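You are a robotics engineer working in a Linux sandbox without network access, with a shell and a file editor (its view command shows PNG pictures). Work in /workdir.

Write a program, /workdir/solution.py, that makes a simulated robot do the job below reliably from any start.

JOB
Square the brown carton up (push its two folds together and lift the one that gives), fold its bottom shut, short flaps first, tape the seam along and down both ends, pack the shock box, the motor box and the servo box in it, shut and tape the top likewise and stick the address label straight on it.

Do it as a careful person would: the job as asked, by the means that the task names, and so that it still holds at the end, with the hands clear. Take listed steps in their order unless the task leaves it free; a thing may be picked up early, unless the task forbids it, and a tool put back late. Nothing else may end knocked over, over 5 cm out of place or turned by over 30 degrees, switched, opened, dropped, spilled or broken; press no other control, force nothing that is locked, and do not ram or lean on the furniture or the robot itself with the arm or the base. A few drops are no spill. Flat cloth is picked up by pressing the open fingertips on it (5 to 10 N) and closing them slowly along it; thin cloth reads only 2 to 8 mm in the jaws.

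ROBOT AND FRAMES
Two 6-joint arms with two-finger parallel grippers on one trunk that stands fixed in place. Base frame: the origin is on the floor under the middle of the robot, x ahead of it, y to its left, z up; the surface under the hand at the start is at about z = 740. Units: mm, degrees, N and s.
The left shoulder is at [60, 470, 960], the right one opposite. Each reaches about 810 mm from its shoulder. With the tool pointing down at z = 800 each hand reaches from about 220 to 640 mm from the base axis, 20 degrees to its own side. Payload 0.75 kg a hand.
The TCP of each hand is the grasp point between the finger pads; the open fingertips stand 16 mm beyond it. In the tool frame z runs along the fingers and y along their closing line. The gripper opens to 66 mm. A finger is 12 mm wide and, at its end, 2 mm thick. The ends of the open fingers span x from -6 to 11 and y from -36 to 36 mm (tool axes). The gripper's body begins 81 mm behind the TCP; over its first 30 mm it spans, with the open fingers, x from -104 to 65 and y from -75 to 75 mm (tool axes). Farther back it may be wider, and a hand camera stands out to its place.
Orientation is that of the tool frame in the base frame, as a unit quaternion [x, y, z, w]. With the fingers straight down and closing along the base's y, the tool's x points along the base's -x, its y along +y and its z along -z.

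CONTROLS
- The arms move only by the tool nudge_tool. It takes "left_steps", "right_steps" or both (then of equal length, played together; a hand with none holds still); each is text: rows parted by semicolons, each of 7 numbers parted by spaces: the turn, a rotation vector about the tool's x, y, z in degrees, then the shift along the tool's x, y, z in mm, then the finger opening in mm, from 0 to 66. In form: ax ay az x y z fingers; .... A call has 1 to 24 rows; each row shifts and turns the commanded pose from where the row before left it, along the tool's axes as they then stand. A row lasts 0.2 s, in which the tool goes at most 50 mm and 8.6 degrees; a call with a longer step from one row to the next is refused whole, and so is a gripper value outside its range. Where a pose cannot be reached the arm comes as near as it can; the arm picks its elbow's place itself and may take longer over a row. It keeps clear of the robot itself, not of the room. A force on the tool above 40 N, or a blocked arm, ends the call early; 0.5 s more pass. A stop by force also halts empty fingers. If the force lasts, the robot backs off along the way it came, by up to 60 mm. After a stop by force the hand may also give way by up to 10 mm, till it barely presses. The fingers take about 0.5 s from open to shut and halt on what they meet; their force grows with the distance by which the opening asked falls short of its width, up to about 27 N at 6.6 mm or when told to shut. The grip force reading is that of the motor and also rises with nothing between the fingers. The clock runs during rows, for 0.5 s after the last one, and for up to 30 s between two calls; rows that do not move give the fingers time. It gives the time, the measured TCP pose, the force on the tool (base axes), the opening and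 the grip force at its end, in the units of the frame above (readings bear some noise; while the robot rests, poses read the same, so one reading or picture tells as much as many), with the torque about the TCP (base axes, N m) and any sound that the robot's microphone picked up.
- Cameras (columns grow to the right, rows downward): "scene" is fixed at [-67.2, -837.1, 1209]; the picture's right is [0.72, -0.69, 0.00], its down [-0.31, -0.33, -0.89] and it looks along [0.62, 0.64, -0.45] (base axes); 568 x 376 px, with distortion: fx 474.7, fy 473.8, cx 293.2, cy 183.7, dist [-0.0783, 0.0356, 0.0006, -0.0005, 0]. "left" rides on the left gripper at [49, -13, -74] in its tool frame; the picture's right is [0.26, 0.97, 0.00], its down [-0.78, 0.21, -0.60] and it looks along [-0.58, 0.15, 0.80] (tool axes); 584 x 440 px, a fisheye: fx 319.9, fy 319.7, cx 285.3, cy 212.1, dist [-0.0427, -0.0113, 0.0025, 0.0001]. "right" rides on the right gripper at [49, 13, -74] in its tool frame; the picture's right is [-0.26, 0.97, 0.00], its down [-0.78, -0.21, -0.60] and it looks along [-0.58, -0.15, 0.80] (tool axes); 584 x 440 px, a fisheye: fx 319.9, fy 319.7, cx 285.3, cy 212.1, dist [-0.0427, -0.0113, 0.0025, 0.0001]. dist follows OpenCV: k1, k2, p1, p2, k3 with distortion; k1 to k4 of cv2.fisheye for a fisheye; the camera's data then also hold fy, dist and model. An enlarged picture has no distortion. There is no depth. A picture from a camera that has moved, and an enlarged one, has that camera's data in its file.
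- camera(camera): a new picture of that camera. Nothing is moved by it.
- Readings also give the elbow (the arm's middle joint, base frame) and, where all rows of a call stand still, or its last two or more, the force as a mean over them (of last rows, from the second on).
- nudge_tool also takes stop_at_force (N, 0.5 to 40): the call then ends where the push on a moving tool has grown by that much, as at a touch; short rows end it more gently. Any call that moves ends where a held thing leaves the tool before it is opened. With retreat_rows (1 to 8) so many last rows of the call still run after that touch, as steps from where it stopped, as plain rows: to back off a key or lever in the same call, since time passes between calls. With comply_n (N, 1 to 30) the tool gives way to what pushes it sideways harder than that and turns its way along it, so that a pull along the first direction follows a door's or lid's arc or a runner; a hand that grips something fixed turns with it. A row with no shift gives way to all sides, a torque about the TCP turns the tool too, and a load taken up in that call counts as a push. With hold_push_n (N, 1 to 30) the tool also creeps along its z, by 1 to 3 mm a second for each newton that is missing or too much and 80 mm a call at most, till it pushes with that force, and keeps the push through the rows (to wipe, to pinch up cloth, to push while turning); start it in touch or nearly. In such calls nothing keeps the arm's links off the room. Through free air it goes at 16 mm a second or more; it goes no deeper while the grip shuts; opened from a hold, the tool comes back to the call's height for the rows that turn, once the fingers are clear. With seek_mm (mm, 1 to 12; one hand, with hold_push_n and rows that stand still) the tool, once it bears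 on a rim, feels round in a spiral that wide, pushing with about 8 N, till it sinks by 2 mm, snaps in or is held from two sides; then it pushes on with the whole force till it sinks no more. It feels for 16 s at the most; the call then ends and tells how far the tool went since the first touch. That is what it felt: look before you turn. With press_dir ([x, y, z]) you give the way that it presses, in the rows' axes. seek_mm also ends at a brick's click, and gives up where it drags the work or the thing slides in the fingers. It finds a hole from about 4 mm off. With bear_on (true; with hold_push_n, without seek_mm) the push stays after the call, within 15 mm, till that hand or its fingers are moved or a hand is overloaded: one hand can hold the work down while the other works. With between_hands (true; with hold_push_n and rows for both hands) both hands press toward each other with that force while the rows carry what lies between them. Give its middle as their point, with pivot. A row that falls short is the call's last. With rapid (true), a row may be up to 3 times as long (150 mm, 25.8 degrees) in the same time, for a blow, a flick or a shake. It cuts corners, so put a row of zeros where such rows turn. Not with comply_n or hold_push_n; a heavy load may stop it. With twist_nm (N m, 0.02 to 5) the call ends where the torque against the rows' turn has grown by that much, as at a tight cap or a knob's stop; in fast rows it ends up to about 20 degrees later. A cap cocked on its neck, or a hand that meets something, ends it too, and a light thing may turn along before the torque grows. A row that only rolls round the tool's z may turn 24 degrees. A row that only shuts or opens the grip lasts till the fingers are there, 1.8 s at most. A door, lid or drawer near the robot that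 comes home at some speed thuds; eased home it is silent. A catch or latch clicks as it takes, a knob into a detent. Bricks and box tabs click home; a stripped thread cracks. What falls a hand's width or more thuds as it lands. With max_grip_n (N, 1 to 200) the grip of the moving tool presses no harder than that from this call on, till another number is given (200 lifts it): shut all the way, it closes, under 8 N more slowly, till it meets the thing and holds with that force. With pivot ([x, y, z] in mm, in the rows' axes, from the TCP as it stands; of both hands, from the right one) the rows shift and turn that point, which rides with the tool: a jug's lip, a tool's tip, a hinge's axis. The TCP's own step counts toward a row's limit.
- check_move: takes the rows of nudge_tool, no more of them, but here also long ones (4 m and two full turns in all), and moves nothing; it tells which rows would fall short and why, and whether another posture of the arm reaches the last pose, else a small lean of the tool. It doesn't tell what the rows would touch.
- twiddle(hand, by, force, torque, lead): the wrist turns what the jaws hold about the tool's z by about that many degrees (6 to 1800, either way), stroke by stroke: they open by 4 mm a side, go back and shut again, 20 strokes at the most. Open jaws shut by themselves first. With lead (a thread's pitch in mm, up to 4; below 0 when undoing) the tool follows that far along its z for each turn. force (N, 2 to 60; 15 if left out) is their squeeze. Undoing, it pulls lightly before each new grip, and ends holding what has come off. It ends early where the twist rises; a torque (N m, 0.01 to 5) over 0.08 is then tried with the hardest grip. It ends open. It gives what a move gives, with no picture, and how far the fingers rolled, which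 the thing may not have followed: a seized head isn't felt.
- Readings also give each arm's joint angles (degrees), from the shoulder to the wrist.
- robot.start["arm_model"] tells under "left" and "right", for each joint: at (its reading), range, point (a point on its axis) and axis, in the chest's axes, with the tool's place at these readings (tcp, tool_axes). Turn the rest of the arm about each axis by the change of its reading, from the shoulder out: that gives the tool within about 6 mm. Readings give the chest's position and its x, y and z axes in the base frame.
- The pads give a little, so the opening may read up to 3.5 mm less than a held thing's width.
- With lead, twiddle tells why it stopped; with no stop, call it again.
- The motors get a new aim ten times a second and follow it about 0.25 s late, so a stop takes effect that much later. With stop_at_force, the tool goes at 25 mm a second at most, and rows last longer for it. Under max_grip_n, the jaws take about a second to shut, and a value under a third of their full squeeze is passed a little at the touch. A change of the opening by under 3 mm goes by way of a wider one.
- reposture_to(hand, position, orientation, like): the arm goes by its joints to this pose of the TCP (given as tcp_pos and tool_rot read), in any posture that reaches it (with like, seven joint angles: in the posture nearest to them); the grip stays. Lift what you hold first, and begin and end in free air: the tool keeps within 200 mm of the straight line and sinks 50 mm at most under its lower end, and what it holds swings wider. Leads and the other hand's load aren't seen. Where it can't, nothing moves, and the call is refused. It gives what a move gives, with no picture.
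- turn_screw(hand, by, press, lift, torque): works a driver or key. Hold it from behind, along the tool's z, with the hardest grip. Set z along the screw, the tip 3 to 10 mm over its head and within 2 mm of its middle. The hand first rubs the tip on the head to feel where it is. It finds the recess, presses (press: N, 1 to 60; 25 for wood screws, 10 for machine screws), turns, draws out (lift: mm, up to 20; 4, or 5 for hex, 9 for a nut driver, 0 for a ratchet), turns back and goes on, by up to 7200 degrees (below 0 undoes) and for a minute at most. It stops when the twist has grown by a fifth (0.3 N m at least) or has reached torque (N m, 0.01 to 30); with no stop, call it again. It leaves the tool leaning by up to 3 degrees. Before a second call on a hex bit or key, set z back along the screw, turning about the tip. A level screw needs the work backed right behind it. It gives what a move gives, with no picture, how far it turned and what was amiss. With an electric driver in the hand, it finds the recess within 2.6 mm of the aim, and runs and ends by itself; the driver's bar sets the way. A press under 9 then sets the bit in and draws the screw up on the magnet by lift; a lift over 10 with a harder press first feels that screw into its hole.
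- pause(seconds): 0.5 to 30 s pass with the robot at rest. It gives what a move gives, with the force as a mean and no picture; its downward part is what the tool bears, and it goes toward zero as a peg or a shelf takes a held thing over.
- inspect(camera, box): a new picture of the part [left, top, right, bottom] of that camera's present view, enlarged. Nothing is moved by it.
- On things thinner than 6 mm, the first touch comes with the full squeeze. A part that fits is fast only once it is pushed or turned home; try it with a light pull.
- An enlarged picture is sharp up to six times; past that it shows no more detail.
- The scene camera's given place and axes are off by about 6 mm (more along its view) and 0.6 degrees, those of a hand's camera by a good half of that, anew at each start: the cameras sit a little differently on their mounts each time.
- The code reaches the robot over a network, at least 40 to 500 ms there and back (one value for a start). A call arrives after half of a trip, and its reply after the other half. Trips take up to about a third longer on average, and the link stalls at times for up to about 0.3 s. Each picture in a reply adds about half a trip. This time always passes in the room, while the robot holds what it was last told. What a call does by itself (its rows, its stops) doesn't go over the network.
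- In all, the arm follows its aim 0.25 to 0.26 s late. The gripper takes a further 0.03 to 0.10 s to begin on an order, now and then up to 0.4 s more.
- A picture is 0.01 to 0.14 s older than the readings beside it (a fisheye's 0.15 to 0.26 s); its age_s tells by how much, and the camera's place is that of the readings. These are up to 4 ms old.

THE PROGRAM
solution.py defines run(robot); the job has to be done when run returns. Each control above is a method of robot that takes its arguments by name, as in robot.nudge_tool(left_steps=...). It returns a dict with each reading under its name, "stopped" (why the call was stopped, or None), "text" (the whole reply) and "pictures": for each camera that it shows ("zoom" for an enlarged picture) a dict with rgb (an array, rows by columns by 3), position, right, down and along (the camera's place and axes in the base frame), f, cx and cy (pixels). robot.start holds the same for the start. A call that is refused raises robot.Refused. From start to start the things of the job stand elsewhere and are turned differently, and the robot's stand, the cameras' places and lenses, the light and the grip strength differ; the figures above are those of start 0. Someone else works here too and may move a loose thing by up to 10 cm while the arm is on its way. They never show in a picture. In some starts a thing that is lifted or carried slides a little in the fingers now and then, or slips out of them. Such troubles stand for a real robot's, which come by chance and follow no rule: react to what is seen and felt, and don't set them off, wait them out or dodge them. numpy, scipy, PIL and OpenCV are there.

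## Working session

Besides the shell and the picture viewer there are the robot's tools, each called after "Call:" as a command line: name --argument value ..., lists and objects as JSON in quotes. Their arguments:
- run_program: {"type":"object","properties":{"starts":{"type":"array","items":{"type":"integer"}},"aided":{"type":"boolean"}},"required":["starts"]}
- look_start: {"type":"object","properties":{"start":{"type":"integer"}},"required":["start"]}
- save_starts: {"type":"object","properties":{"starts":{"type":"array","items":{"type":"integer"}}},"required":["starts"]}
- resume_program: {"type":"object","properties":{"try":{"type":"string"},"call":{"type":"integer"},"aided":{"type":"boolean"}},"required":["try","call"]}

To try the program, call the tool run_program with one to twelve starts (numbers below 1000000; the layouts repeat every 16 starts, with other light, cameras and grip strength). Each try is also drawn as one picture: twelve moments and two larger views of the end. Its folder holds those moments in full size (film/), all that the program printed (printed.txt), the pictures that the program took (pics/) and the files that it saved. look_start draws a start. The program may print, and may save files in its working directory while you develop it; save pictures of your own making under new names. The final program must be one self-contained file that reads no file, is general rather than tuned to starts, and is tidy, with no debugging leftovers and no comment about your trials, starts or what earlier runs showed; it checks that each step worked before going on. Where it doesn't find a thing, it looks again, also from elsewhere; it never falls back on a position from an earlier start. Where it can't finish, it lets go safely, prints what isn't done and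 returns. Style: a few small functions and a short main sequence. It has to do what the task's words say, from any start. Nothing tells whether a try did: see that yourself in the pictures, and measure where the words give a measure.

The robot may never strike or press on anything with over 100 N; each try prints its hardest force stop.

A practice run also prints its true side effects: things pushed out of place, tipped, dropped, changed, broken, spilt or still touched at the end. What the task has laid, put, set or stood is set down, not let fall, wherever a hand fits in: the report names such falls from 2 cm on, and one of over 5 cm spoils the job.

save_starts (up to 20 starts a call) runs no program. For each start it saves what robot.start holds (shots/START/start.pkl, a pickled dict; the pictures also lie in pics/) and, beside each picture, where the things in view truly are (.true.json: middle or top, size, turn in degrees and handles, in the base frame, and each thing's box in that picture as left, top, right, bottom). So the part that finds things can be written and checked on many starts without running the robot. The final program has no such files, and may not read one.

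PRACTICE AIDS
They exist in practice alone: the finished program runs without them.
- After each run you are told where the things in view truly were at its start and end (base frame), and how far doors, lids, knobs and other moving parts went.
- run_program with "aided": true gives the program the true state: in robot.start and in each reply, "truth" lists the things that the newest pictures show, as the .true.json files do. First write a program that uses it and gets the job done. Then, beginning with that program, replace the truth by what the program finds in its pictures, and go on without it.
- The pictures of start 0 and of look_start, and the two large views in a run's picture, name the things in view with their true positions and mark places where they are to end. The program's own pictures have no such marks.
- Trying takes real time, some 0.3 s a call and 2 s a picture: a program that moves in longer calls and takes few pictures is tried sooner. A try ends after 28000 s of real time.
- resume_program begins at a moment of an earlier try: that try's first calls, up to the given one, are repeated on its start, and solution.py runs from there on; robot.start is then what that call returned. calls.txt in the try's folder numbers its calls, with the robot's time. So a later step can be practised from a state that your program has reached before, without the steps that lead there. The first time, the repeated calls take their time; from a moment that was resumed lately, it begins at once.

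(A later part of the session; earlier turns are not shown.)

```bash
cd /workdir; sed -n 1,420p src/job.py
```

```text
# ---------------------------------------------------------------- the bench

GUN_WEIGHT = 4
NEAR, FAR = 1, -1    # its long sides, and their places among its flaps
TRUNK = 178, 0, 840    # just off the upper front edge of the robot's trunk
# The room that things take, as the opposite corners of blocks.
BULK = {"tape gun": [((-65, -12, -50), (65, 12, 45)), ((72, -24, -50), (174, 78, 57)), ((160, -45, -50), (250, 15, 54))],
        "address label": [((-57, -40, -50), (0, 40, 76)), ((-34, -60, -50), (86, 60, 76))],
        "open carton": [((-160, -75, -150), (160, 75, 55)), ((-108, -143, -150), (108, 90, 60))],
        **{name: [((-a / 2, -b / 2, -50), (a / 2, b / 2, c + 6))] for name, (_, a, b, c) in BOXES.items()}}
# For the first look round, by the left and the right hand: a place on the table, how to point, and from how far.
SURVEY = [(((400, 130), (-45, 0, 0), 430), ((500, -500), (0, 0, 0), 400)),
          (((540, 80), (-15, 40, -90), 380), ((440, -270), (20, 0, 0), 430)),
          (((400, 130), (-20, 20, 0), 330), ((520, -250), (0, 40, -90), 330)),
          (((540, 90), (-10, 35, 90), 350), ((440, -270), (50, 20, -170), 430)),
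          (((440, -200), (-60, 25, 0), 430), ((520, -80), (50, 25, 0), 430)),
          (((440, -200), (-64, 50, 90), 430), ((440, -270), (90, 20, 0), 430)),
          (((420, -150), (-76, 55, 180), 430), ((440, -270), (95, 45, 90), 430))]


def gripper(gap):
    """Points on the hand's rail, camera, motor, wrist and finger roots."""
    return np.vstack([block((-35, 17), range(-75, 76, 25), (-112, -88)), block((62,), (-24, 24), (-106, -82)),
                      block((-107,), (-22, 22), (-148, -108)), block((-30, 30), (-30, 30), (-240, -170)),
                      block((-30, 30), np.linspace(-1, 1, 5) * (24 + gap / 2), (-66,))])


def sight(arm, target, R, distance, lean=1.0):
    """The pose from which the hand's camera has target between the fingertips or, with less lean, ahead of them."""
    camera = np.array([46, 13 * arm.signs[0], -90])
    return Pose(target + R @ (distance * unit(camera * (lean, lean, 1)) - camera), R, 66)


class Bench(Rig):
    """Keeps track of where things are. The carton's frame has x along the seam, to the left, and y toward the robot."""

    def __init__(self, robot):
        super().__init__(robot)
        self.places, self.views, self.tried, self.seam_aside = {}, [], 0, 0
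        self.free = self.arms    # the arms that need not hold the flaps shut
        self.gun_home = self.gun_grip = self.work = self.carton = self.flaps = None

    def clearance(self, points, but=None):
        least = 1000
        for name in BULK.keys() & self.places.keys() - {but}:
            inside = self.places[name].inverse().at(points)
            least = min(least, *(np.maximum(low - inside, inside - high).max(1).min() for low, high in BULK[name]))
        return least

    def merit(self, arm, path):
        points = np.vstack([pose.at(gripper(pose.gap or 0)) for pose in path])
        return min(arm.ease(path), self.clearance(points), (points - TRUNK)[:, ::2].max(1).min(), points[:, 2].min() - TABLE, 14)

    def choose(self, arm, paths, enough=14):
        """The first of paths that is clear enough of the joints' ends and of the things around, or else the best."""
        rated = []
        for path in paths:
            rated.append((path, self.merit(arm, path)))
            if rated[-1][1] >= enough:
                break
        return best(rated)[0]

    def see(self, *arms):
        self.wait(0.5)
        self.views = [View(self.robot.camera(camera=arm.name)["pictures"][arm.name], arm) for arm in arms]
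        return self.views

    def look_round(self):
        views = []
        for pair in SURVEY:
            self.travel({arm: [sight(arm, (*place, TABLE), pointing(*way), distance) + Y * (0, 30, -30, 15)[self.tried]]
                         for arm, (place, way, distance) in zip(self.arms, pair)})
            views += self.see(*self.arms)
        return views

    def survey(self):
        """Calibrate the arms, find the things, and pick a place for the carton where each hand reaches one end."""
        views = self.look_round()
        require(calibrate(self.arms, views, find_flat(views[1::2])[0]) < 1.5, "the hands' views do not agree")
        for name, finder in FINDERS.items():
            numbers, quality = finder(views)
            require(quality > 0.15, f"the {name} is not in sight")
            self.places[name] = placed(*numbers)
        label, gun = self.places["address label"].p, self.places["tape gun"].p
        y = max(min(label[1] - 200, *(self.places[name].p[1] - 280 for name in BOXES), -225), min(gun[1] + 268, -211), -278)
        self.work = placed(np.clip(label[0] - 145, 360, 375), y, 116 + max(y + 250, 0) / 8)

    def find(self, name, arm, roll=0):
        """Look at a thing afresh, from above, and from elsewhere if need be."""
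        last = self.places[name]
        target = last.at((60, 10, 30) if name == "tape gun" else (0, 0, 30))
        aim, fits = heading(target - arm.shoulder), []
        for swing, more in ((0, 0), (25, 90), (-25, 90)):
            distance = more + (300 if name in BOXES else 380)
            self.travel({arm: self.choose(arm, ([sight(arm, target, pointing(aim + swing + skew, tilt, roll), distance, 0.7)]
                                                for tilt in range(roll // 9, 70, 10) for skew in (0, 20, -20)))})
            fits.append(FINDERS[name](self.see(arm), None if swing else last.p))
            if best(fits)[1] > 0.55:
                break
        require(best(fits)[1] > 0.35, f"the {name} is not in sight")
        self.places[name] = placed(*best(fits)[0])
        return self.places[name]

    def end(self, arm, carton=None):
        """The middle of the upper crease at the arm's end of the carton, with x pointing inward."""
        return (carton or self.carton) @ Pose(R=turn(Z, 180 * (arm is self.left))) @ Pose(-104 * X)

    def locate(self, *arms, enough=0.5):
        """Look at the standing carton from its ends, and measure its place, its skew and its flaps."""
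        arms, height = arms or self.arms, round(self.carton.p[2] - TABLE)
        guess = np.array([*self.carton.p[:2], self.carton.yaw, 0, *self.flaps])
        spread = (30, 30, 15, 4 if len(arms) > 1 else 1, 15, 15, 15, 15)
        for distance, shifts in ((420, (0,)), (520, (0, 70, -70))):
            self.travel({arm: self.choose(arm, ([sight(arm, self.carton.p, self.end(arm).R @ pointing(skew, tilt, 180), distance, 0.8)]
                                                for tilt in (66, 74, 58) for skew in (0, -15, 15, -30, -45))) for arm in arms})
            views = self.see(*arms)
            numbers, quality = best(fit(views, lambda n: standing_carton(n, height), guess + np.r_[x, y, np.zeros(6)], spread, 60)
                                    for x in shifts for y in shifts)
            if quality > enough:
                self.carton, self.flaps = placed(*numbers[:3], TABLE + height), numbers[4:]
                return
        raise Failed("the carton does not stand as it should")

    def amber(self, spots):
        """How strong the colour is at these spots, given from the carton's left end: 0.4 on card, twice that on tape."""
        view = self.views[0]
        return np.median(view.sample(view.strength, self.end(self.left).at(spots)[None]))

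    def park(self, arm):
        side = arm.signs[0]
        self.travel({arm: [Pose((340, -60 - 440 * side, 1020), pointing(10 * side - 15, 20), 66)]})

    def let_go(self, arm):
        """Lower what the hand holds till it rests, open the fingers and draw back."""
        with contextlib.suppress(Failed):
            if arm.goal.gap == 0 and arm.pose.gap > 1.5:
                self.set_down(arm, TABLE + 12)
        with contextlib.suppress(Failed):
            self.grip(arm, min(max(arm.pose.gap, 0) + 12, 66), max_grip_n=200)
            outs = [arm.goal + (Z * 20 - arm.goal.R[:, 2] * back) for back in (45, 15, -10)]
            self.move({arm: self.choose(arm, ([out, out + Z * rise] for rise in (120, 70, 20) for out in outs), 5)}, 15)
        self.agree(arm)

    def attempt(self, step, *details):
        """Do a step; when it fails, get the hands clear, look again and begin it anew. Tells whether it got done."""
        for self.tried in range(4):
            try:
                if self.tried and self.carton:
                    self.locate(*self.free)
                step(self, *details)
                return True
            except (Failed, self.robot.Refused) as why:
                print("Trouble:", why)
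                for arm in self.free:
                    self.let_go(arm)
        return False


# ---------------------------------------------------------------- squaring the carton up

def pressing(bench, arm, sheet, spots):
    """A pose in which the fingertips, as wide apart as can be, press on one of these spots of the flat carton."""
    return bench.choose(arm, ([Pose(spot, pointing(heading(spot - arm.shoulder) + skew, tilt), gap)] for gap in (66, 24)
                              for spot in sheet.at(spots) for tilt in (0, 20, 32, 41, 47) for skew in (0, 20, -20)), 5)[0]


def slide_into_reach(bench):
    """Drag the flat carton to where the right hand gets at its near edge and the left hand at its left fold."""
    arm = bench.right
    rim = block(range(-126, 127, 42), (-181, 181), (0,))

    def room(place):
        return min(bench.clearance(place.at(rim)), 20)

    goal = max((placed(455, y, -3) for y in range(-180, -340, -10)), key=room)
    for _ in range(5):
        sheet = bench.find("flat carton", arm)
        if abs(sheet.p - goal.p).max() > 15:
            corners = placed(sheet.p[0], goal.p[1], goal.yaw), placed(goal.p[0], sheet.p[1], goal.yaw)
            aside, way = -10, [sheet, max(sheet.toward(goal, 0.5), *corners, key=room), goal]
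        elif abs(sheet.yaw - goal.yaw) > 8:
            aside, way = -130, [sheet, sheet @ Pose(110 * Y, turn(Z, goal.yaw - sheet.yaw)) @ Pose(-110 * Y)]
        else:
            return sheet
        hand = sheet.inverse() @ pressing(bench, arm, sheet, [(0, aside, 10)])
        path = [place @ hand for place in way]
        bench.travel({arm: [path[0] + Z * 70] + path})
        bench.move({arm: path[0]}, 12)
        for here, there in zip(path, path[1:]):
            bench.move({arm: [here] * 3 + [there] * 2}, 8, 3, {arm: 3.5 * unit(there.p - here.p) - 7 * Z})
        bench.move({arm: [arm.goal, arm.goal + Z * 70]}, 20)
    raise Failed("the flat carton does not slide")


def pinch_upper_flap(bench):
    """Hook the upper of the near flaps up with a fingertip, then pinch it by its crease. Returns the left fold."""
    left, right = bench.arms
    sheet = slide_into_reach(bench)
    hold = pressing(bench, left, sheet, [(-20, 70, 9), (-70, 80, 9), (-70, 110, 9), (-75, 130, 9), (-75, 150, 9)])

    def at_edge(x, z):
        return sheet @ Pose((x, -68, z), pointing(0, 52, -90)) @ Pose(35 * Y * np.sign(pointing(0, 52, -90)[2, 1]), gap=66)

    def on_flap(out, angle, tilt, gap):
        return sheet @ Pose((-51 - out * cos(angle), -68, 10.5 + out * sin(angle)), pointing(0, tilt, -90), gap)

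    raised = sheet @ Pose((-60, 110, 260), turn(X, -108) @ pointing(0, 80, -90))
    bench.travel({left: [hold + Z * 90, hold], right: [at_edge(-142, 100), at_edge(-142, 0), on_flap(70, 58, 36, 0), raised]})
    bench.move({left: hold, right: at_edge(-142, 14)}, 14)
    bench.move({left: [hold] * 5, right: at_edge(-142, 7)}, 3, push={left: -18 * Z})
    bench.set_down(right, at_edge(0, -9).p[2], 3)
    height = (right.pose.p - at_edge(0, 0).p)[2] + (3, 6, 2, 12)[bench.tried]
    bench.move({right: [at_edge(-142, height), at_edge(-120, height)]}, 4)
    bench.grip(right, 0)
    bench.check_hold(right, 1, 7.5, "flap")
    bench.move({right: [on_flap(68, 18, 52, 0), on_flap(67, 30, 48, 0), on_flap(66, 45, 42, 0), on_flap(66, 62, 33, 0)]}, 6)
    bench.wait(3)
    bench.check_hold(right, 1, 4.5, "flap")
    bench.grip(right, 24)
    bench.move({right: [on_flap(55, 55, 40, 24), on_flap(35, 42, 48, 24), on_flap(15, 45, 50, 20)]}, 6)
    bench.grip(right, 0)
    bench.check_hold(right, 1, 4.5, "flap")
    bench.move({left: [hold, hold + Z * 70, hold + (-80, 200, 200)]}, 25)
    return sheet @ Pose(182 * Y, turn(Z, 2))


def square_up(bench):
    """Stand the flat carton on one fold and push the other toward it till the tube opens, then stand it on end."""
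    arm = bench.right
    bench.park(bench.left)
    fold = pinch_upper_flap(bench)

    def holding(foot, raised, opened, slant):
        across, normal = turn(X, opened - raised) @ -Y, turn(X, opened - raised) @ Z
        ahead = X * cos(slant) - normal * sin(slant)
        return fold @ Pose(foot + turn(X, -raised) @ Y * -152 + across * 98 - X * 51 - ahead * 15, axes(ahead, across))

    foot = np.array([0, -150, 3])
    bench.move({arm: [holding(foot * k / 8 + Z * min(24, 14 * k), 2 + 13.5 * k, 2, max(10, 40 - 6 * k)) for k in range(1, 9)]}, 25, 6)
    bench.move({arm: [holding(foot, 110 + 0.35 * a, a, max(10, a - 124)) for a in (2, 20, 45, 75, 105, 130, 144)]}, 10, 4)
    bench.wait(7)
    bench.move({arm: [holding(foot, 152, 120, 15), holding(foot, 142, 90, 15), holding(foot + Z * 60, 130, 90, 15)]}, 20)
    bench.check_hold(arm, 1, 4.5, "carton")
    stand, hand = placed(*bench.work.p[:2], 105), Pose((7, -80, 71), axes(-Z * cos(10) + Y * sin(10), -X))
    way = [Pose(stand.p + (1.9 * a - 66, 0.2 * a - 18, 125 * cos(a) + 75 * sin(a) + 55 + a * 0.15), turn(Z, 105 - a / 6) @ turn(X, -a)) @ hand
           for a in (90, 70, 50, 30, 15, 0)]
    bench.move({arm: way}, 20)
    bench.move({arm: [stand @ Pose((0, near, 125 + up)) @ hand for near, up in ((62, 38), (35, 24), (0, 6))]}, 8)    # it hangs aslant
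    bench.set_down(arm, TABLE + 185)
    bench.check_hold(arm, 1, 4.5, "carton")
    bench.grip(arm, 40)
    bench.move({arm: Pose(arm.goal.p + stand.R @ (0, -26, 70), stand.R @ axes(-Z * cos(6) - Y * sin(6), -X))}, 12)
    bench.carton, bench.flaps = stand + Z * UPSIDE_DOWN, np.array([0, 0, 0, -15.0])
    bench.locate()


# ---------------------------------------------------------------- flaps

def fork(side, angle, gap, tilt, along):
    """From an end of the carton: the fingers on both faces of a long flap that is folded in by angle."""
    return Pose((0, 75 * side, 3.5), turn(X, angle * side)) @ Pose((along, 0, 52), pointing(0, tilt, 180), gap)


def on_short(angle, out):
    """From an end of the carton: a point on the outer face of the short flap."""
    return turn(Y, angle) @ (-4, 0, out)


def fold_short_flaps(bench):
    """Fold both short flaps in, and crease each well past shut so that it stays down."""
    left, right = bench.arms
    bench.locate()
    carton, ends = bench.carton, {arm: bench.end(arm) for arm in bench.arms}

    def poke(arm, angle, out, tilt):
        return Pose(ends[arm].at(on_short(angle, out)) - carton.R @ Y * 12, carton.R @ turn(X, -10) @ pointing(0, tilt, 90), 0)

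    def arc(flap):
        start = min(flap, 30) - 26
        return [(start + 20, 150), (start, 100), (start, 62), (start / 2, 60), (0, 60), (30, 58), (60, 55), (92, 52)]

    def backing(out, z):
        return ends[left] @ Pose((-3 - out, 12, z), pointing(-12, 48, 180), 0)

    paths = {left: bench.choose(left, ([ends[left] @ Pose(on_short(*spot), pointing(skew, tilt, 180), 0) for spot in arc(bench.flaps[0])]
                                       for tilt in (50, 58, 66) for skew in (-12, -22))),
             right: [poke(right, *spot, 52 - max(0, spot[0] - 80)) for spot in arc(bench.flaps[2])]}
    bench.travel(paths)
    bench.move({arm: path[1:3] for arm, path in paths.items()}, 20)
    bench.move({arm: path[3:5] for arm, path in paths.items()}, 10)
    bench.move({arm: path[5:] for arm, path in paths.items()}, 8, push={left: -7 * Z, right: -5 * Z})
    bench.move({right: [poke(right, 110, 50, 30), poke(right, 130, 48, 15), poke(right, 152, 45, 0)]}, 8, push={right: carton.R @ (-5, 0, -5)})
    bench.wait(8)
    bench.move({right: [poke(right, 110, 50, 10), poke(right, 70, 60, 10)]}, 15)
    bench.move({left: [left.goal + Z * 50] + [Pose(backing(*spot).p, left.goal.R) for spot in ((30, 40), (20, -35), (0, -35))]}, 15)
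    bench.move({right: [right.goal + Z * 45, poke(left, 30, 70, 40)]})
    bench.move({right: [poke(left, *spot) for spot in ((60, 56, 38), (92, 52, 34), (110, 50, 30), (130, 48, 30), (146, 45, 25))]},
               8, push={right: carton.R @ (5, 0, -5)})
    bench.wait(8)
    bench.move({right: [poke(left, 110, 50, 30), poke(left, 70, 60, 35), poke(left, 45, 140, 35)],
                left: Pose(backing(60, 10).p, left.goal.R)}, 15)
    bench.flaps[::2] = 90
    bench.locate()
    require(min(bench.flaps[::2]) > 60, "a short flap has sprung back")


def bend_long_flap(bench, side, yaw, angle, tilts=(70, 62, 78), along=30):
    """Pinch a long flap, bring the carton to its place by it, and roll it in by angle. Returns the way to let go."""
    arm, start = bench.right, bench.flaps[side]
    placed_anew = placed(*bench.work.p[:2], yaw, bench.carton.p[2])
    here, there = bench.end(arm), bench.end(arm, placed_anew)

    def way(tilt):
        path = [here @ fork(side, start, (66 if start < 20 else 40) * part, tilt, along) for part in (1, 0.75, 0.5, 0.3, 0.15, 0, 0)]
        path += [here @ fork(side, start * part, 0, tilt, along) for part in (0.7, 0.35, 0)]
        path += [there @ fork(side, angle * part, 0, tilt, along) for part in (0, 0.25, 0.5, 0.75, 1, 0.8)]
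        path += [there @ fork(side, angle * 0.75, 18, tilt, along) @ Pose(-back * Z, gap=18) for back in (0, 68)]
        return [path[0] + (Z * up - path[0].R[:, 2] * 62) for up in (50, 0)] + path

    path = bench.choose(arm, map(way, tilts))
    bench.travel({arm: path})
    bench.move({arm: path[1:9]}, 18)
    bench.check_hold(arm, 1, 6, "flap")
    bench.move({arm: path[9:13]}, 8, 4)
    bench.move({arm: path[13:17]}, 8, 5, {arm: -4 * Z})
    bench.wait(6)
    bench.check_hold(arm, 1, 8, "flap")
    bench.carton, bench.flaps[side] = placed_anew, angle
    return path[17:]


def straddle_seam(bench, aside=0):
    """Lay the left hand's fingers lightly on both long flaps. Returns the pose that presses them shut."""
    arm = bench.left
    spots = (-40, aside, 100), (32, aside, 75), (43, aside, 48), (46, 0, 27), (51, 0, 11)
    path = bench.choose(arm, ([bench.end(arm) @ Pose(spot, pointing(0, tilt), 62) for spot in spots] for tilt in (48, 54, 60, 65)))
    bench.travel({arm: path})
    bench.move({arm: path[1]})
    bench.move({arm: path[2:4]}, 6, push={arm: bench.carton.R @ (-1, 0, -4)})
    return path[4]


def hold_seam(bench, pose):
    bench.move({bench.left: pose}, 6, push={bench.left: bench.carton.R @ (-3, 0, -16)})
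    bench.flaps[:] = 90
    bench.locate(bench.right)
    require(min(bench.flaps) > 45, "a long flap has sprung back")
    bench.free = [bench.right]


def fold_long_flaps(bench):
    """Fold the long flaps, and leave the left hand holding them down."""
    left, right = bench.arms
    if bench.flaps[NEAR] < 30:
        bench.move({right: bend_long_flap(bench, NEAR, 100, 76)}, 12, 5)
        bench.flaps[NEAR] = 42
        bench.locate()
    if bench.flaps[FAR] < 38:
        release = bend_long_flap(bench, FAR, bench.work.yaw, 76)
        bench.locate(left)
        shut = straddle_seam(bench, -16)
        bench.move({right: release}, 10, 5)
    else:
        shut = straddle_seam(bench)
    hold_seam(bench, shut)


def spread_short_flaps(bench):
    """Bend the short flaps outward, each hand pulling against the other, to make room for packing."""
    def hook(angle, out, gap, tilt, roll):
        return Pose(turn(Y, angle) @ Z * out, pointing(0, tilt, roll)) @ Pose(-np.sign(roll) * gap / 2 * Y, gap=gap)

    arc = (10, 150, 66), (22, 65, 66), (0, 58, 66), (-25, 55, 50), (-50, 54, 30), (-80, 53, 30), (-40, 54, 30), (-20, 110, 30)
    paths = {arm: bench.choose(arm, ([bench.end(arm) @ hook(*spot, tilt, roll) for spot in arc]
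                                     for tilt in (45, 38, 55) for roll in (90, -90))) for arm in bench.arms}
    bench.travel(paths)
    bench.move({arm: path[1:6] for arm, path in paths.items()}, 9)
    bench.wait(7)
    bench.move({arm: path[6:] for arm, path in paths.items()}, 12)
    bench.flaps[::2] = -44
    bench.locate()
    require(max(bench.flaps[::2]) < -20, "a short flap has sprung back")


def spread_far_flap(bench):
    """Bend the far flap outward with the left fingertips while the right hand holds the carton by the near one."""
    left, right = bench.arms
    release = bend_long_flap(bench, NEAR, bench.work.yaw, -22, (20, 28, 12), 160)
    arc = (15, 130), (28, 60), (2, 58), (0, 58), (-15, 58), (-30, 57), (-60, 55), (-85, 53), (-102, 52), (-45, 56), (-20, 130)
    path = bench.choose(left, ([bench.end(left) @ Pose((45, 75, 3.5) + turn(X, angle) @ Z * out, pointing(0, tilt, roll), 0)
                                for angle, out in arc] for tilt in (48, 40, 58, 66) for roll in (180, 0)))
    toward = bench.carton.R @ Y
    bench.travel({left: path})
    bench.move({left: path[1:3]}, 8)
    bench.move({left: path[3:6], right: right.goal}, 5, push={left: -5 * toward, right: 4 * toward - 4 * Z}, build=1.5)
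    bench.move({left: path[6:9], right: right.goal}, 7, push={left: -2 * toward - 6 * Z, right: toward - 5 * Z}, build=1)
    bench.wait(7)
    bench.move({left: path[9:]}, 12)
    bench.move({right: release}, 12)
    bench.flaps[1::2] = -9, -55
    bench.locate()
    require(bench.flaps[FAR] < -38, "the far flap has sprung back")


# ---------------------------------------------------------------- taping

def gun_grip(droop, along=0, aside=0):
    """The hand on the gun's handle, in the gun's frame. The gun may droop between the pads, and slide."""
    return Pose((42 + along, 0, aside - 15.7), turn(Y, -droop)) @ Pose((3, 0, -1.3), pointing(0, 0, 180), 0)


def rolling(bench, *spots):
    """Hand poses that put the roller so far along the seam and so high above it, with the gun leaning so much."""
    seam = bench.carton @ Pose((0, bench.seam_aside, 8 if bench.carton.p[2] > TABLE + ON_ITS_SIDE else 4.5))
    return [seam @ Pose((along, 0, up), turn(Y, lean) @ axes(Y, -Z)) @ Pose(-ROLLER) @ bench.gun_grip for along, up, lean in spots]


def roll_gun(bench, speed, ahead, down, *spots, aside=0):
    """Move the roller through spots, pushing ahead and down while the left hand pushes back. Returns what is heard."""
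    left, right = bench.arms
```

```bash
cd /workdir; sed -n 420,740p src/job.py
```

```text
    left, right = bench.arms
    R, bench.sounds = bench.carton.R, ""
    path = [pose + R @ Y * (aside - 0.4 * abs(ahead)) for pose in rolling(bench, *spots)]    # pushing makes it veer
    push = {right: R @ (ahead, 0, GUN_WEIGHT - down), left: R @ (-0.55 * ahead, 0, -20)}
    bench.move({right: path, left: left.goal}, speed, 4, push, build=0.5)
    return bench.sounds


def raising_gun(bench, place, droop):
    """The hand's way as it raises the gun's handle, from flat on the table to droop, and then lifts the gun."""
    head, grip = place.at((240, 0, 0)), place @ Pose(29 * Z) @ gun_grip(0)
    spots = [head + turn(place.R @ Y, angle) @ (grip.p - head) for angle in np.linspace(0, droop, 5)]
    spots.append(grip.p + Z * 250)
    return bench.choose(bench.right, ([Pose(grip.p + turn(Z, skew) @ (spot - grip.p), turn(Z, skew) @ grip.R) for spot in spots]
                                      for skew in (0, 7, -7)))


def take_gun(bench):
    """Pick the gun up, hang it before the carton's right end and measure how it sits in the hand."""
    left, right = bench.arms
    place = bench.find("tape gun", right, 180)
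    bench.gun_home = bench.gun_home or place + Y * np.clip(bench.work.p[1] - 270 - place.p[1], -20, 0)
    path = raising_gun(bench, place, 36)
    bench.travel({right: [path[0].opened(55) + Z * 150] + path})
    bench.move({right: path[0]}, 15)
    bench.grip(right, 0, max_grip_n=12)
    bench.check_hold(right, 12, 26, "tape gun")
    bench.move({right: path[:5]}, 10)
    bench.grip(right, 0, max_grip_n=200)
    bench.move({right: path[5]}, 14, push={right: GUN_WEIGHT * Z})
    numbers = (40, 0, 0)
    bench.gun_grip = gun_grip(*numbers)
    for arm, parts in ((right, GUN_SIDE), (left, GUN_FRONT)):
        path = rolling(bench, (-155, 50, -10), (-140, -56, -10), (0, 12, -15), (128, 0, 65), (110, -45, 65))
        bench.travel({right: path}, 25, 6, {right: GUN_WEIGHT * Z})
        numbers, quality = fit(bench.see(arm), lambda n: tape_gun(right.pose @ gun_grip(*n).inverse(), parts), numbers, (15, 8, 5), 100)
        require(quality > 0.1 and numbers[2] < 8, "the tape gun has slipped in the fingers")
        bench.gun_grip = gun_grip(*numbers)
    bench.check_hold(right, 12, 26, "tape gun")
    right.point = bench.gun_grip.inverse().at(ROLLER)
    aside, contrast = find_seam(bench.views[0], bench.carton)
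    if contrast > 0.095:    # else tape hides it already
        bench.seam_aside = aside


def tape_right_end(bench):
    """Roll the tape up the right end. It rips off the roll aloud as long as it takes."""
    roll_gun(bench, 15, 0, 0, (-150, 45, -10))
    for force, aside in ((8.5, 0), (10.5, 4), (10.5, -4)):
        roll_gun(bench, 12, 0, 0, (-145, 0, -10), (-145, -54, -10), (-124, -54, -10), aside=aside - 3)
        sounds = roll_gun(bench, 4, force, -1, *[(-120, -54, -10)] * 17, (-120, -34, -10), aside=aside)
        higher = roll_gun(bench, 4, force, -1, (-120, 2, -10), aside=aside)
        if "rip" in higher and (sounds + higher).split("snap")[-1].count("rip") > 1:
            return
        roll_gun(bench, 12, 0, 0, (-150, 2, -10), (-215, 30, -10))
    raise Failed("the tape does not take on the right end")


def tape_lid(bench):
    """Roll the tape along the seam; half way, the left hand moves off it to the side."""
    left, right = bench.arms
    roll_gun(bench, 2, 4, -1, (-120, 16, -10), (-120, 27, -10))
    roll_gun(bench, 3, 0, 0, (-96, 27, -14))
    roll_gun(bench, 4, 0.5, 6, *[(-99, 10, -16)] * 7, (-78, 10, -16), aside=2)
    require((right.goal.p - right.pose.p) @ bench.carton.R @ X < 8, "the roller has slipped off the edge")
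    require("rip" in roll_gun(bench, 6, 1, 6, (0, 10, -15)), "the tape does not take on the seam")
    aside = bench.choose(left, ([bench.end(left) @ Pose((26, 58, up), pointing(skew, tilt)) @ Pose(33 * Y, gap=66) for up in (31, 9)]
                                for skew in (-22, -12) for tilt in (50, 58, 65)))
    bench.free = bench.arms
    bench.move({left: [left.goal + Z * 22, aside[0]]}, 10)
    bench.move({left: aside[1]}, 8, push={left: -16 * Z})
    roll_gun(bench, 6, 2, 6, (25, 10, -5), *[(50 + 12.5 * k, 10, 5 + 10 * k) for k in range(5)], aside=2)


def tape_left_end(bench):
    """Roll the tape down the left end, and tip the blade in to cut it."""
    arm = bench.right
    steep = next((lean for lean in (65, 61, 57) if arm.stretch(rolling(bench, (134, 10, lean))[0]) < 592), 53)
    roll_gun(bench, 4, 0, 3, (129, 10, steep - 5))
    for up in (-6, -13, -20):
        roll_gun(bench, 4, 0, 0, (132, up + 7, steep), (132, up, steep))
        sounds = roll_gun(bench, 3, -8, 0, *[(118, up, steep)] * 6, (117, -34, steep))
        lag = (arm.pose.at(arm.point) - arm.goal.at(arm.point)) @ bench.carton.R
        if lag[2] < 14:    # else the roller sits on the edge
            break
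    wall = np.clip(124 + lag[0], 106, 117)
    sounds += roll_gun(bench, 3, -8, 0, (wall, -34, steep), (wall, -50, steep))
    require("rip" in sounds, "the tape does not take on the left end")
    cuts = ("snap" in roll_gun(bench, 5, -6, 0, (wall + 2, -50, lean)) for lean in (43, 36, 29, 22))
    require("rip" not in sounds.split("snap")[-1] or any(cuts), "the tape is not cut")


def withdraw_gun(bench):
    """Take the roller off the carton and back to its right end, by a way that passes the left hand."""
    arm = bench.right
    along, _, up = bench.carton.inverse().at(arm.goal.at(arm.point))
    way = [(150, up + 9, 24), (150, 45, 12), (0, 60, 0)] if along > 60 else [(along - 25, up + 9, -10)]
    roll_gun(bench, 6, 0, 0, way[0])
    roll_gun(bench, 20, 0, 0, *way[1:], (-180, 80, -10))


def put_gun_back(bench):
    arm = bench.right
    arm.point = np.zeros(3)
    for rise in (0, 60, 60):
        if arm.goal.gap == 0 and arm.pose.gap > 12:
            with contextlib.suppress(Failed):
                path = raising_gun(bench, bench.gun_home, 45)[::-1]
                bench.move({arm: arm.goal + Z * rise}, 10, push={arm: GUN_WEIGHT * Z})
                bench.travel({arm: path}, 25, 6, {arm: GUN_WEIGHT * Z})
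                bench.move({arm: path[1:]}, 10)
                bench.grip(arm, 55)
                bench.places["tape gun"] = bench.gun_home
                bench.move({arm: arm.goal + Z * 200})


def tape_seam(bench):
    """Tape the seam while the left hand holds it shut, lay the gun back however that went, and look at the tape."""
    left = bench.left
    if left in bench.free:
        hold_seam(bench, straddle_seam(bench))
    with contextlib.ExitStack() as afterwards:
        afterwards.callback(put_gun_back, bench)
        take_gun(bench)
        afterwards.callback(withdraw_gun, bench)
        tape_right_end(bench)
        tape_lid(bench)
        tape_left_end(bench)
    bench.move({left: [left.goal] * 2 + [left.goal + (-5, 12, 30), left.goal + (-30, 70, 100)]}, 15)
    bench.locate()
    spots = [(x, 6) for x in range(20, 200, 40)] + [(-4, z) for z in (-10, -20, -31)]
    require(all(bench.amber(block((x,), range(-10, 11, 4), (z,))) > 0.52 for x, z in spots), "the tape has a gap")


# ---------------------------------------------------------------- turning over, packing, labelling

def roll_quarter(bench, near, low, high):
    """Lift the carton between the fingertips, as on an axle, so that its weight swings it round by a quarter turn.

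    The axle lies so much nearer than the carton's middle, at the height low before the turn and high after it."""
    start, top = bench.carton @ Pose((0, near, TABLE - bench.carton.p[2])), np.hypot(low, high) + 14
    spots = [(start, out, z) for out, z in [(50, 210), (30, low + 30), (22, low)] + [(7, low)] * 5]
    spots += [(bench.work, out, z) for out, z in [(7, top)] * 6 + [(7, high), (22, high + 3), (35, high + 70)]]
    holds = (47, 0), (58, 180), (38, 0), (52, 180), (58, 0), (65, 180)    # tilts and rolls at which the pads touch
    paths = {arm: bench.choose(arm, ([bench.end(arm, place) @ Pose((-out, 0, z), turn(X, lean) @ pointing(0, *hold), 0) for place, out, z in spots]
                                     for lean in (0, 20, -20, 40, -40) for hold in holds), 10) for arm in bench.arms}
    bench.travel(paths)
    bench.move({arm: path[1:3] for arm, path in paths.items()}, 15)
    bench.move({arm: path[3] for arm, path in paths.items()}, 5)
    bench.move({arm: path[4:-2] for arm, path in paths.items()}, 5, push={arm: bench.end(arm).R @ X * 8 for arm in paths})
    bench.move({arm: [arm.goal] * 3 + path[-2:] for arm, path in paths.items()}, 12)
    bench.carton = bench.work + Z * (bench.carton.p[2] - TABLE)


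def count_quarters(bench, expected):
    """Locate the carton, and tell how many quarter turns it has made from where the tape shows on its end."""
    for _ in range(3):
        bench.carton = placed(*bench.carton.p[:2], bench.carton.yaw, TABLE + STANCES[expected])
        bench.flaps[:] = 90 * (expected < 2)
        bench.locate(enough=0.3)
        patch = block((-5,), (-10, 0, 10), range(45, 71, 5))
        shown = np.argmax([bench.amber(Pose(Z * (83 - STANCES[expected]), turn(X, -90 * k)).at(patch)) for k in range(3)])
        if shown == expected:
            return shown
        expected = shown
    raise Failed("it does not show which way up the carton is")


def turn_over(bench):
    quarters = count_quarters(bench, 1) if bench.tried else 0
    for k, grip in enumerate([(42, 110, 119), (3, 77, 91)][quarters:], quarters + 1):
        roll_quarter(bench, *grip)
        require(count_quarters(bench, k) == k, "the carton has not turned with the hands")


def at_box(bench, arm, name, place, tilts=(4, 10, 16)):
    """The way down to a box, with the fingers across it."""
    place = place @ Pose(R=turn(Z, 180 * (place.R[:, 0] @ (place.p - arm.shoulder) < 0)))
    return bench.choose(arm, ([place @ Pose((8 * (arm is bench.right), 0, 15), pointing(0, tilt)) @ Pose(-up * Z, gap=BOXES[name][2] + 18)
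                               for up in (90, 0)] for tilt in tilts))


def take_box(bench, arm, name, path):
    require(arm.ease(path[:2]) > -3, f"the {name} is out of reach")
    bench.travel({arm: path})
    bench.move({arm: path[1]}, 14)
    bench.grip(arm, 0)
    bench.check_hold(arm, 18, 50, name)
    bench.move({arm: arm.goal @ Pose(-60 * Z)}, 15)
    bench.check_hold(arm, 18, 50, name)


def bring_box_nearer(bench, name):
    """The left hand sets a box down on a free spot that the right hand reaches."""
    left, right = bench.arms
    _, length, width, _ = BOXES[name]
    bench.park(right)
    place = bench.find(name, left)
    room = block(np.linspace(-length / 2, length / 2, 5), (-width / 2 - 20, 0, width / 2 + 20), (0,))

    def merit(spot):
        return min(bench.clearance(spot.at(room), name), bench.merit(right, at_box(bench, right, name, spot)))

    spots = [placed(x, y, yaw) for y in range(-50, 90, 20) for x in range(330, 480, 20) for yaw in (-60, -90, -30)]
    spots = [spot for spot in spots if bench.clearance(spot.at(room), name) > 0 and np.hypot(*(spot.p - right.shoulder)[:2]) < 635]
    require(spots, f"there is no room to hand the {name} over")
    spot = max(spots, key=merit)
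    path = bench.choose(left, (at_box(bench, left, name, place, [tilt]) + at_box(bench, left, name, spot, [tilt]) for tilt in (12, 20, 28)))
    take_box(bench, left, name, path)
    bench.move({left: [path[3] @ Pose(-up * Z) for up in (60, 0)]}, 16)
    bench.grip(left, width + 18)
    bench.places[name] = spot
    bench.move({left: path[2]})


def shows_inside(bench, name, along):
    """Whether a look into the carton shows that box."""
    arm = bench.right
    bench.travel({arm: [bench.carton @ Pose((along / 2, 45, 150), pointing(-90, -12), 66)]})
    view, = bench.see(arm)
    floor = bench.carton.at(block(range(-90, 91, 10), range(-60, 61, 10), (-70,)))
    return view.sample(view.mask(BOXES[name][0]), floor[None]).sum() > 4


def pack(bench, name, along, lean):
    """Put a box in the carton, so far along it, with the hand leaning away from the nearer end."""
    arm, width = bench.right, BOXES[name][2]
    if bench.tried and shows_inside(bench, name, along):
        return
    bench.places["open carton"] = bench.carton
    if bench.merit(arm, at_box(bench, arm, name, bench.places[name])) < 5:
        bring_box_nearer(bench, name)
    bench.locate()
    bench.park(bench.left)
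    take_box(bench, arm, name, at_box(bench, arm, name, bench.find(name, arm)))
    spots = (0, 215, 0), (0.8 * along, 130, lean), (along, 70, lean), (along, 17 + width / 2 * sin(abs(lean)), lean)
    way = [bench.carton @ Pose((x, -8, z - UPRIGHT), turn(Y, slant) @ pointing(-90, 4)) for x, z, slant in spots]
    bench.move({arm: [arm.goal @ Pose(-80 * Z), (arm.goal @ Pose(-145 * Z)).toward(way[0], 0.2), way[0]]}, 25)
    bench.move({arm: way}, 12, 4)
    bench.check_hold(arm, 18, 50, name)
    bench.grip(arm, width + 9)
    bench.move({arm: way[::-1]}, 20)
    require(shows_inside(bench, name, along), f"the {name} is not in the carton")
    del bench.places[name], bench.places["open carton"]


def stick_label(bench):
    """The left hand peels the label off by its overhang and lays it along the carton; the right presses it down."""
    left, right = bench.arms
    bench.park(right)
    feeder, top = bench.find("address label", left), bench.end(left) @ Pose((100, 18, 7))
    peel = (-100, 100, 40), (-85, 0, 40), (-47, 0, 40), (-47, 0, 20), (-47, 0, 0), (-47, 0, 0), (-44, 30, 0), (-35, 70, 0), (-35, 150, 0)
    lay = (-28, 120, 0), (-28, 55, 0), (-36, 40, 3), (-43, 20, 7), (-46, 5, 10)
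    path = bench.choose(left, ([feeder @ Pose((x, 0, 75 + z), pointing(skew, 77, roll), gap) for x, z, gap in peel]
                               + [top @ Pose((x, 0, z), turn(Y, dip) @ pointing(skew, 77, roll), 0) for x, z, dip in lay]
                               for skew in (0, -20, 20, -32) for roll in (90, -90)))

    def dab(x, up):
        return top @ Pose((x, 0, up), pointing(180, 35), 30)

    def press(*places):
        for x in places:
            bench.move({right: [right.goal + Z * 15, dab(x, 15)]}, 12)
            bench.move({right: dab(x, 0)}, 5, push={right: -6 * Z})

    bench.travel({left: path})
    bench.move({left: path[1]})
    bench.move({left: path[2:9]}, 8)
    bench.travel({left: path[9:]}, 20)
    bench.travel({right: [sight(right, top.p, top.R @ pointing(180, 50, 180), 340, 0.8)]})
    numbers, quality = fit(bench.see(right), lambda n: hanging_label(top @ Pose((-28, 0, 117)), n), (-10, 0, 0, 20, 30), (6, 6, 8, 20, 20), 20)
    askew = numbers[2] if quality > 0.5 and abs(numbers[2]) > 4 else 0
    bench.move({left: [Pose(pose.p, turn(Z, -askew) @ pose.R) for pose in path[10:]]}, 6)
    bench.travel({right: [dab(90, 70), dab(-48, 0)]})
    press(45, 10)
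    bench.grip(left, 8)
    bench.move({left: left.goal + top.R @ (-40, 0, 3)}, 5)
    bench.move({left: left.goal + top.R @ (-60, 0, 80)})
    press(-20, -48)
    bench.move({right: [right.goal + Z * 20, dab(40, 120)]}, 15)
    bench.locate()
    numbers, quality = find_label(bench.views, top.p, top.p[2] - TABLE)
    require(quality > 0.3 and np.linalg.norm(numbers[:2] - top.p[:2]) < 45, "the label is not on the carton")
    if abs(wrap(numbers[2] - top.yaw, 180)) > 8:
        print("Not done: the label is not straight")


# ---------------------------------------------------------------- the job

STEPS = [("find the things", Bench.survey),
         ("square the carton up", square_up),
         ("fold the bottom's short flaps", fold_short_flaps),
         ("fold the bottom's long flaps", fold_long_flaps),
         ("tape the bottom", tape_seam),
         ("turn the carton over", turn_over),
         ("spread the top's short flaps", spread_short_flaps),
         ("spread the top's far flap", spread_far_flap),
         ("pack the shock box", pack, "shock box", -60, 12),
         ("pack the motor box", pack, "motor box", -6, 0),
         ("pack the servo box", pack, "servo box", 59, -12),
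         ("fold the top's short flaps", fold_short_flaps),
         ("fold the top's long flaps", fold_long_flaps),
         ("tape the top", tape_seam),
         ("stick the label on", stick_label)]


def run(robot):
    bench = Bench(robot)
    for k, (_, *step) in enumerate(STEPS):
        if not bench.attempt(*step):
            bench.let_go(bench.left)
            print("Not done:", "; ".join(name for name, *_ in STEPS[k:]))
            return
    print("The carton is packed, taped and labelled.")
```

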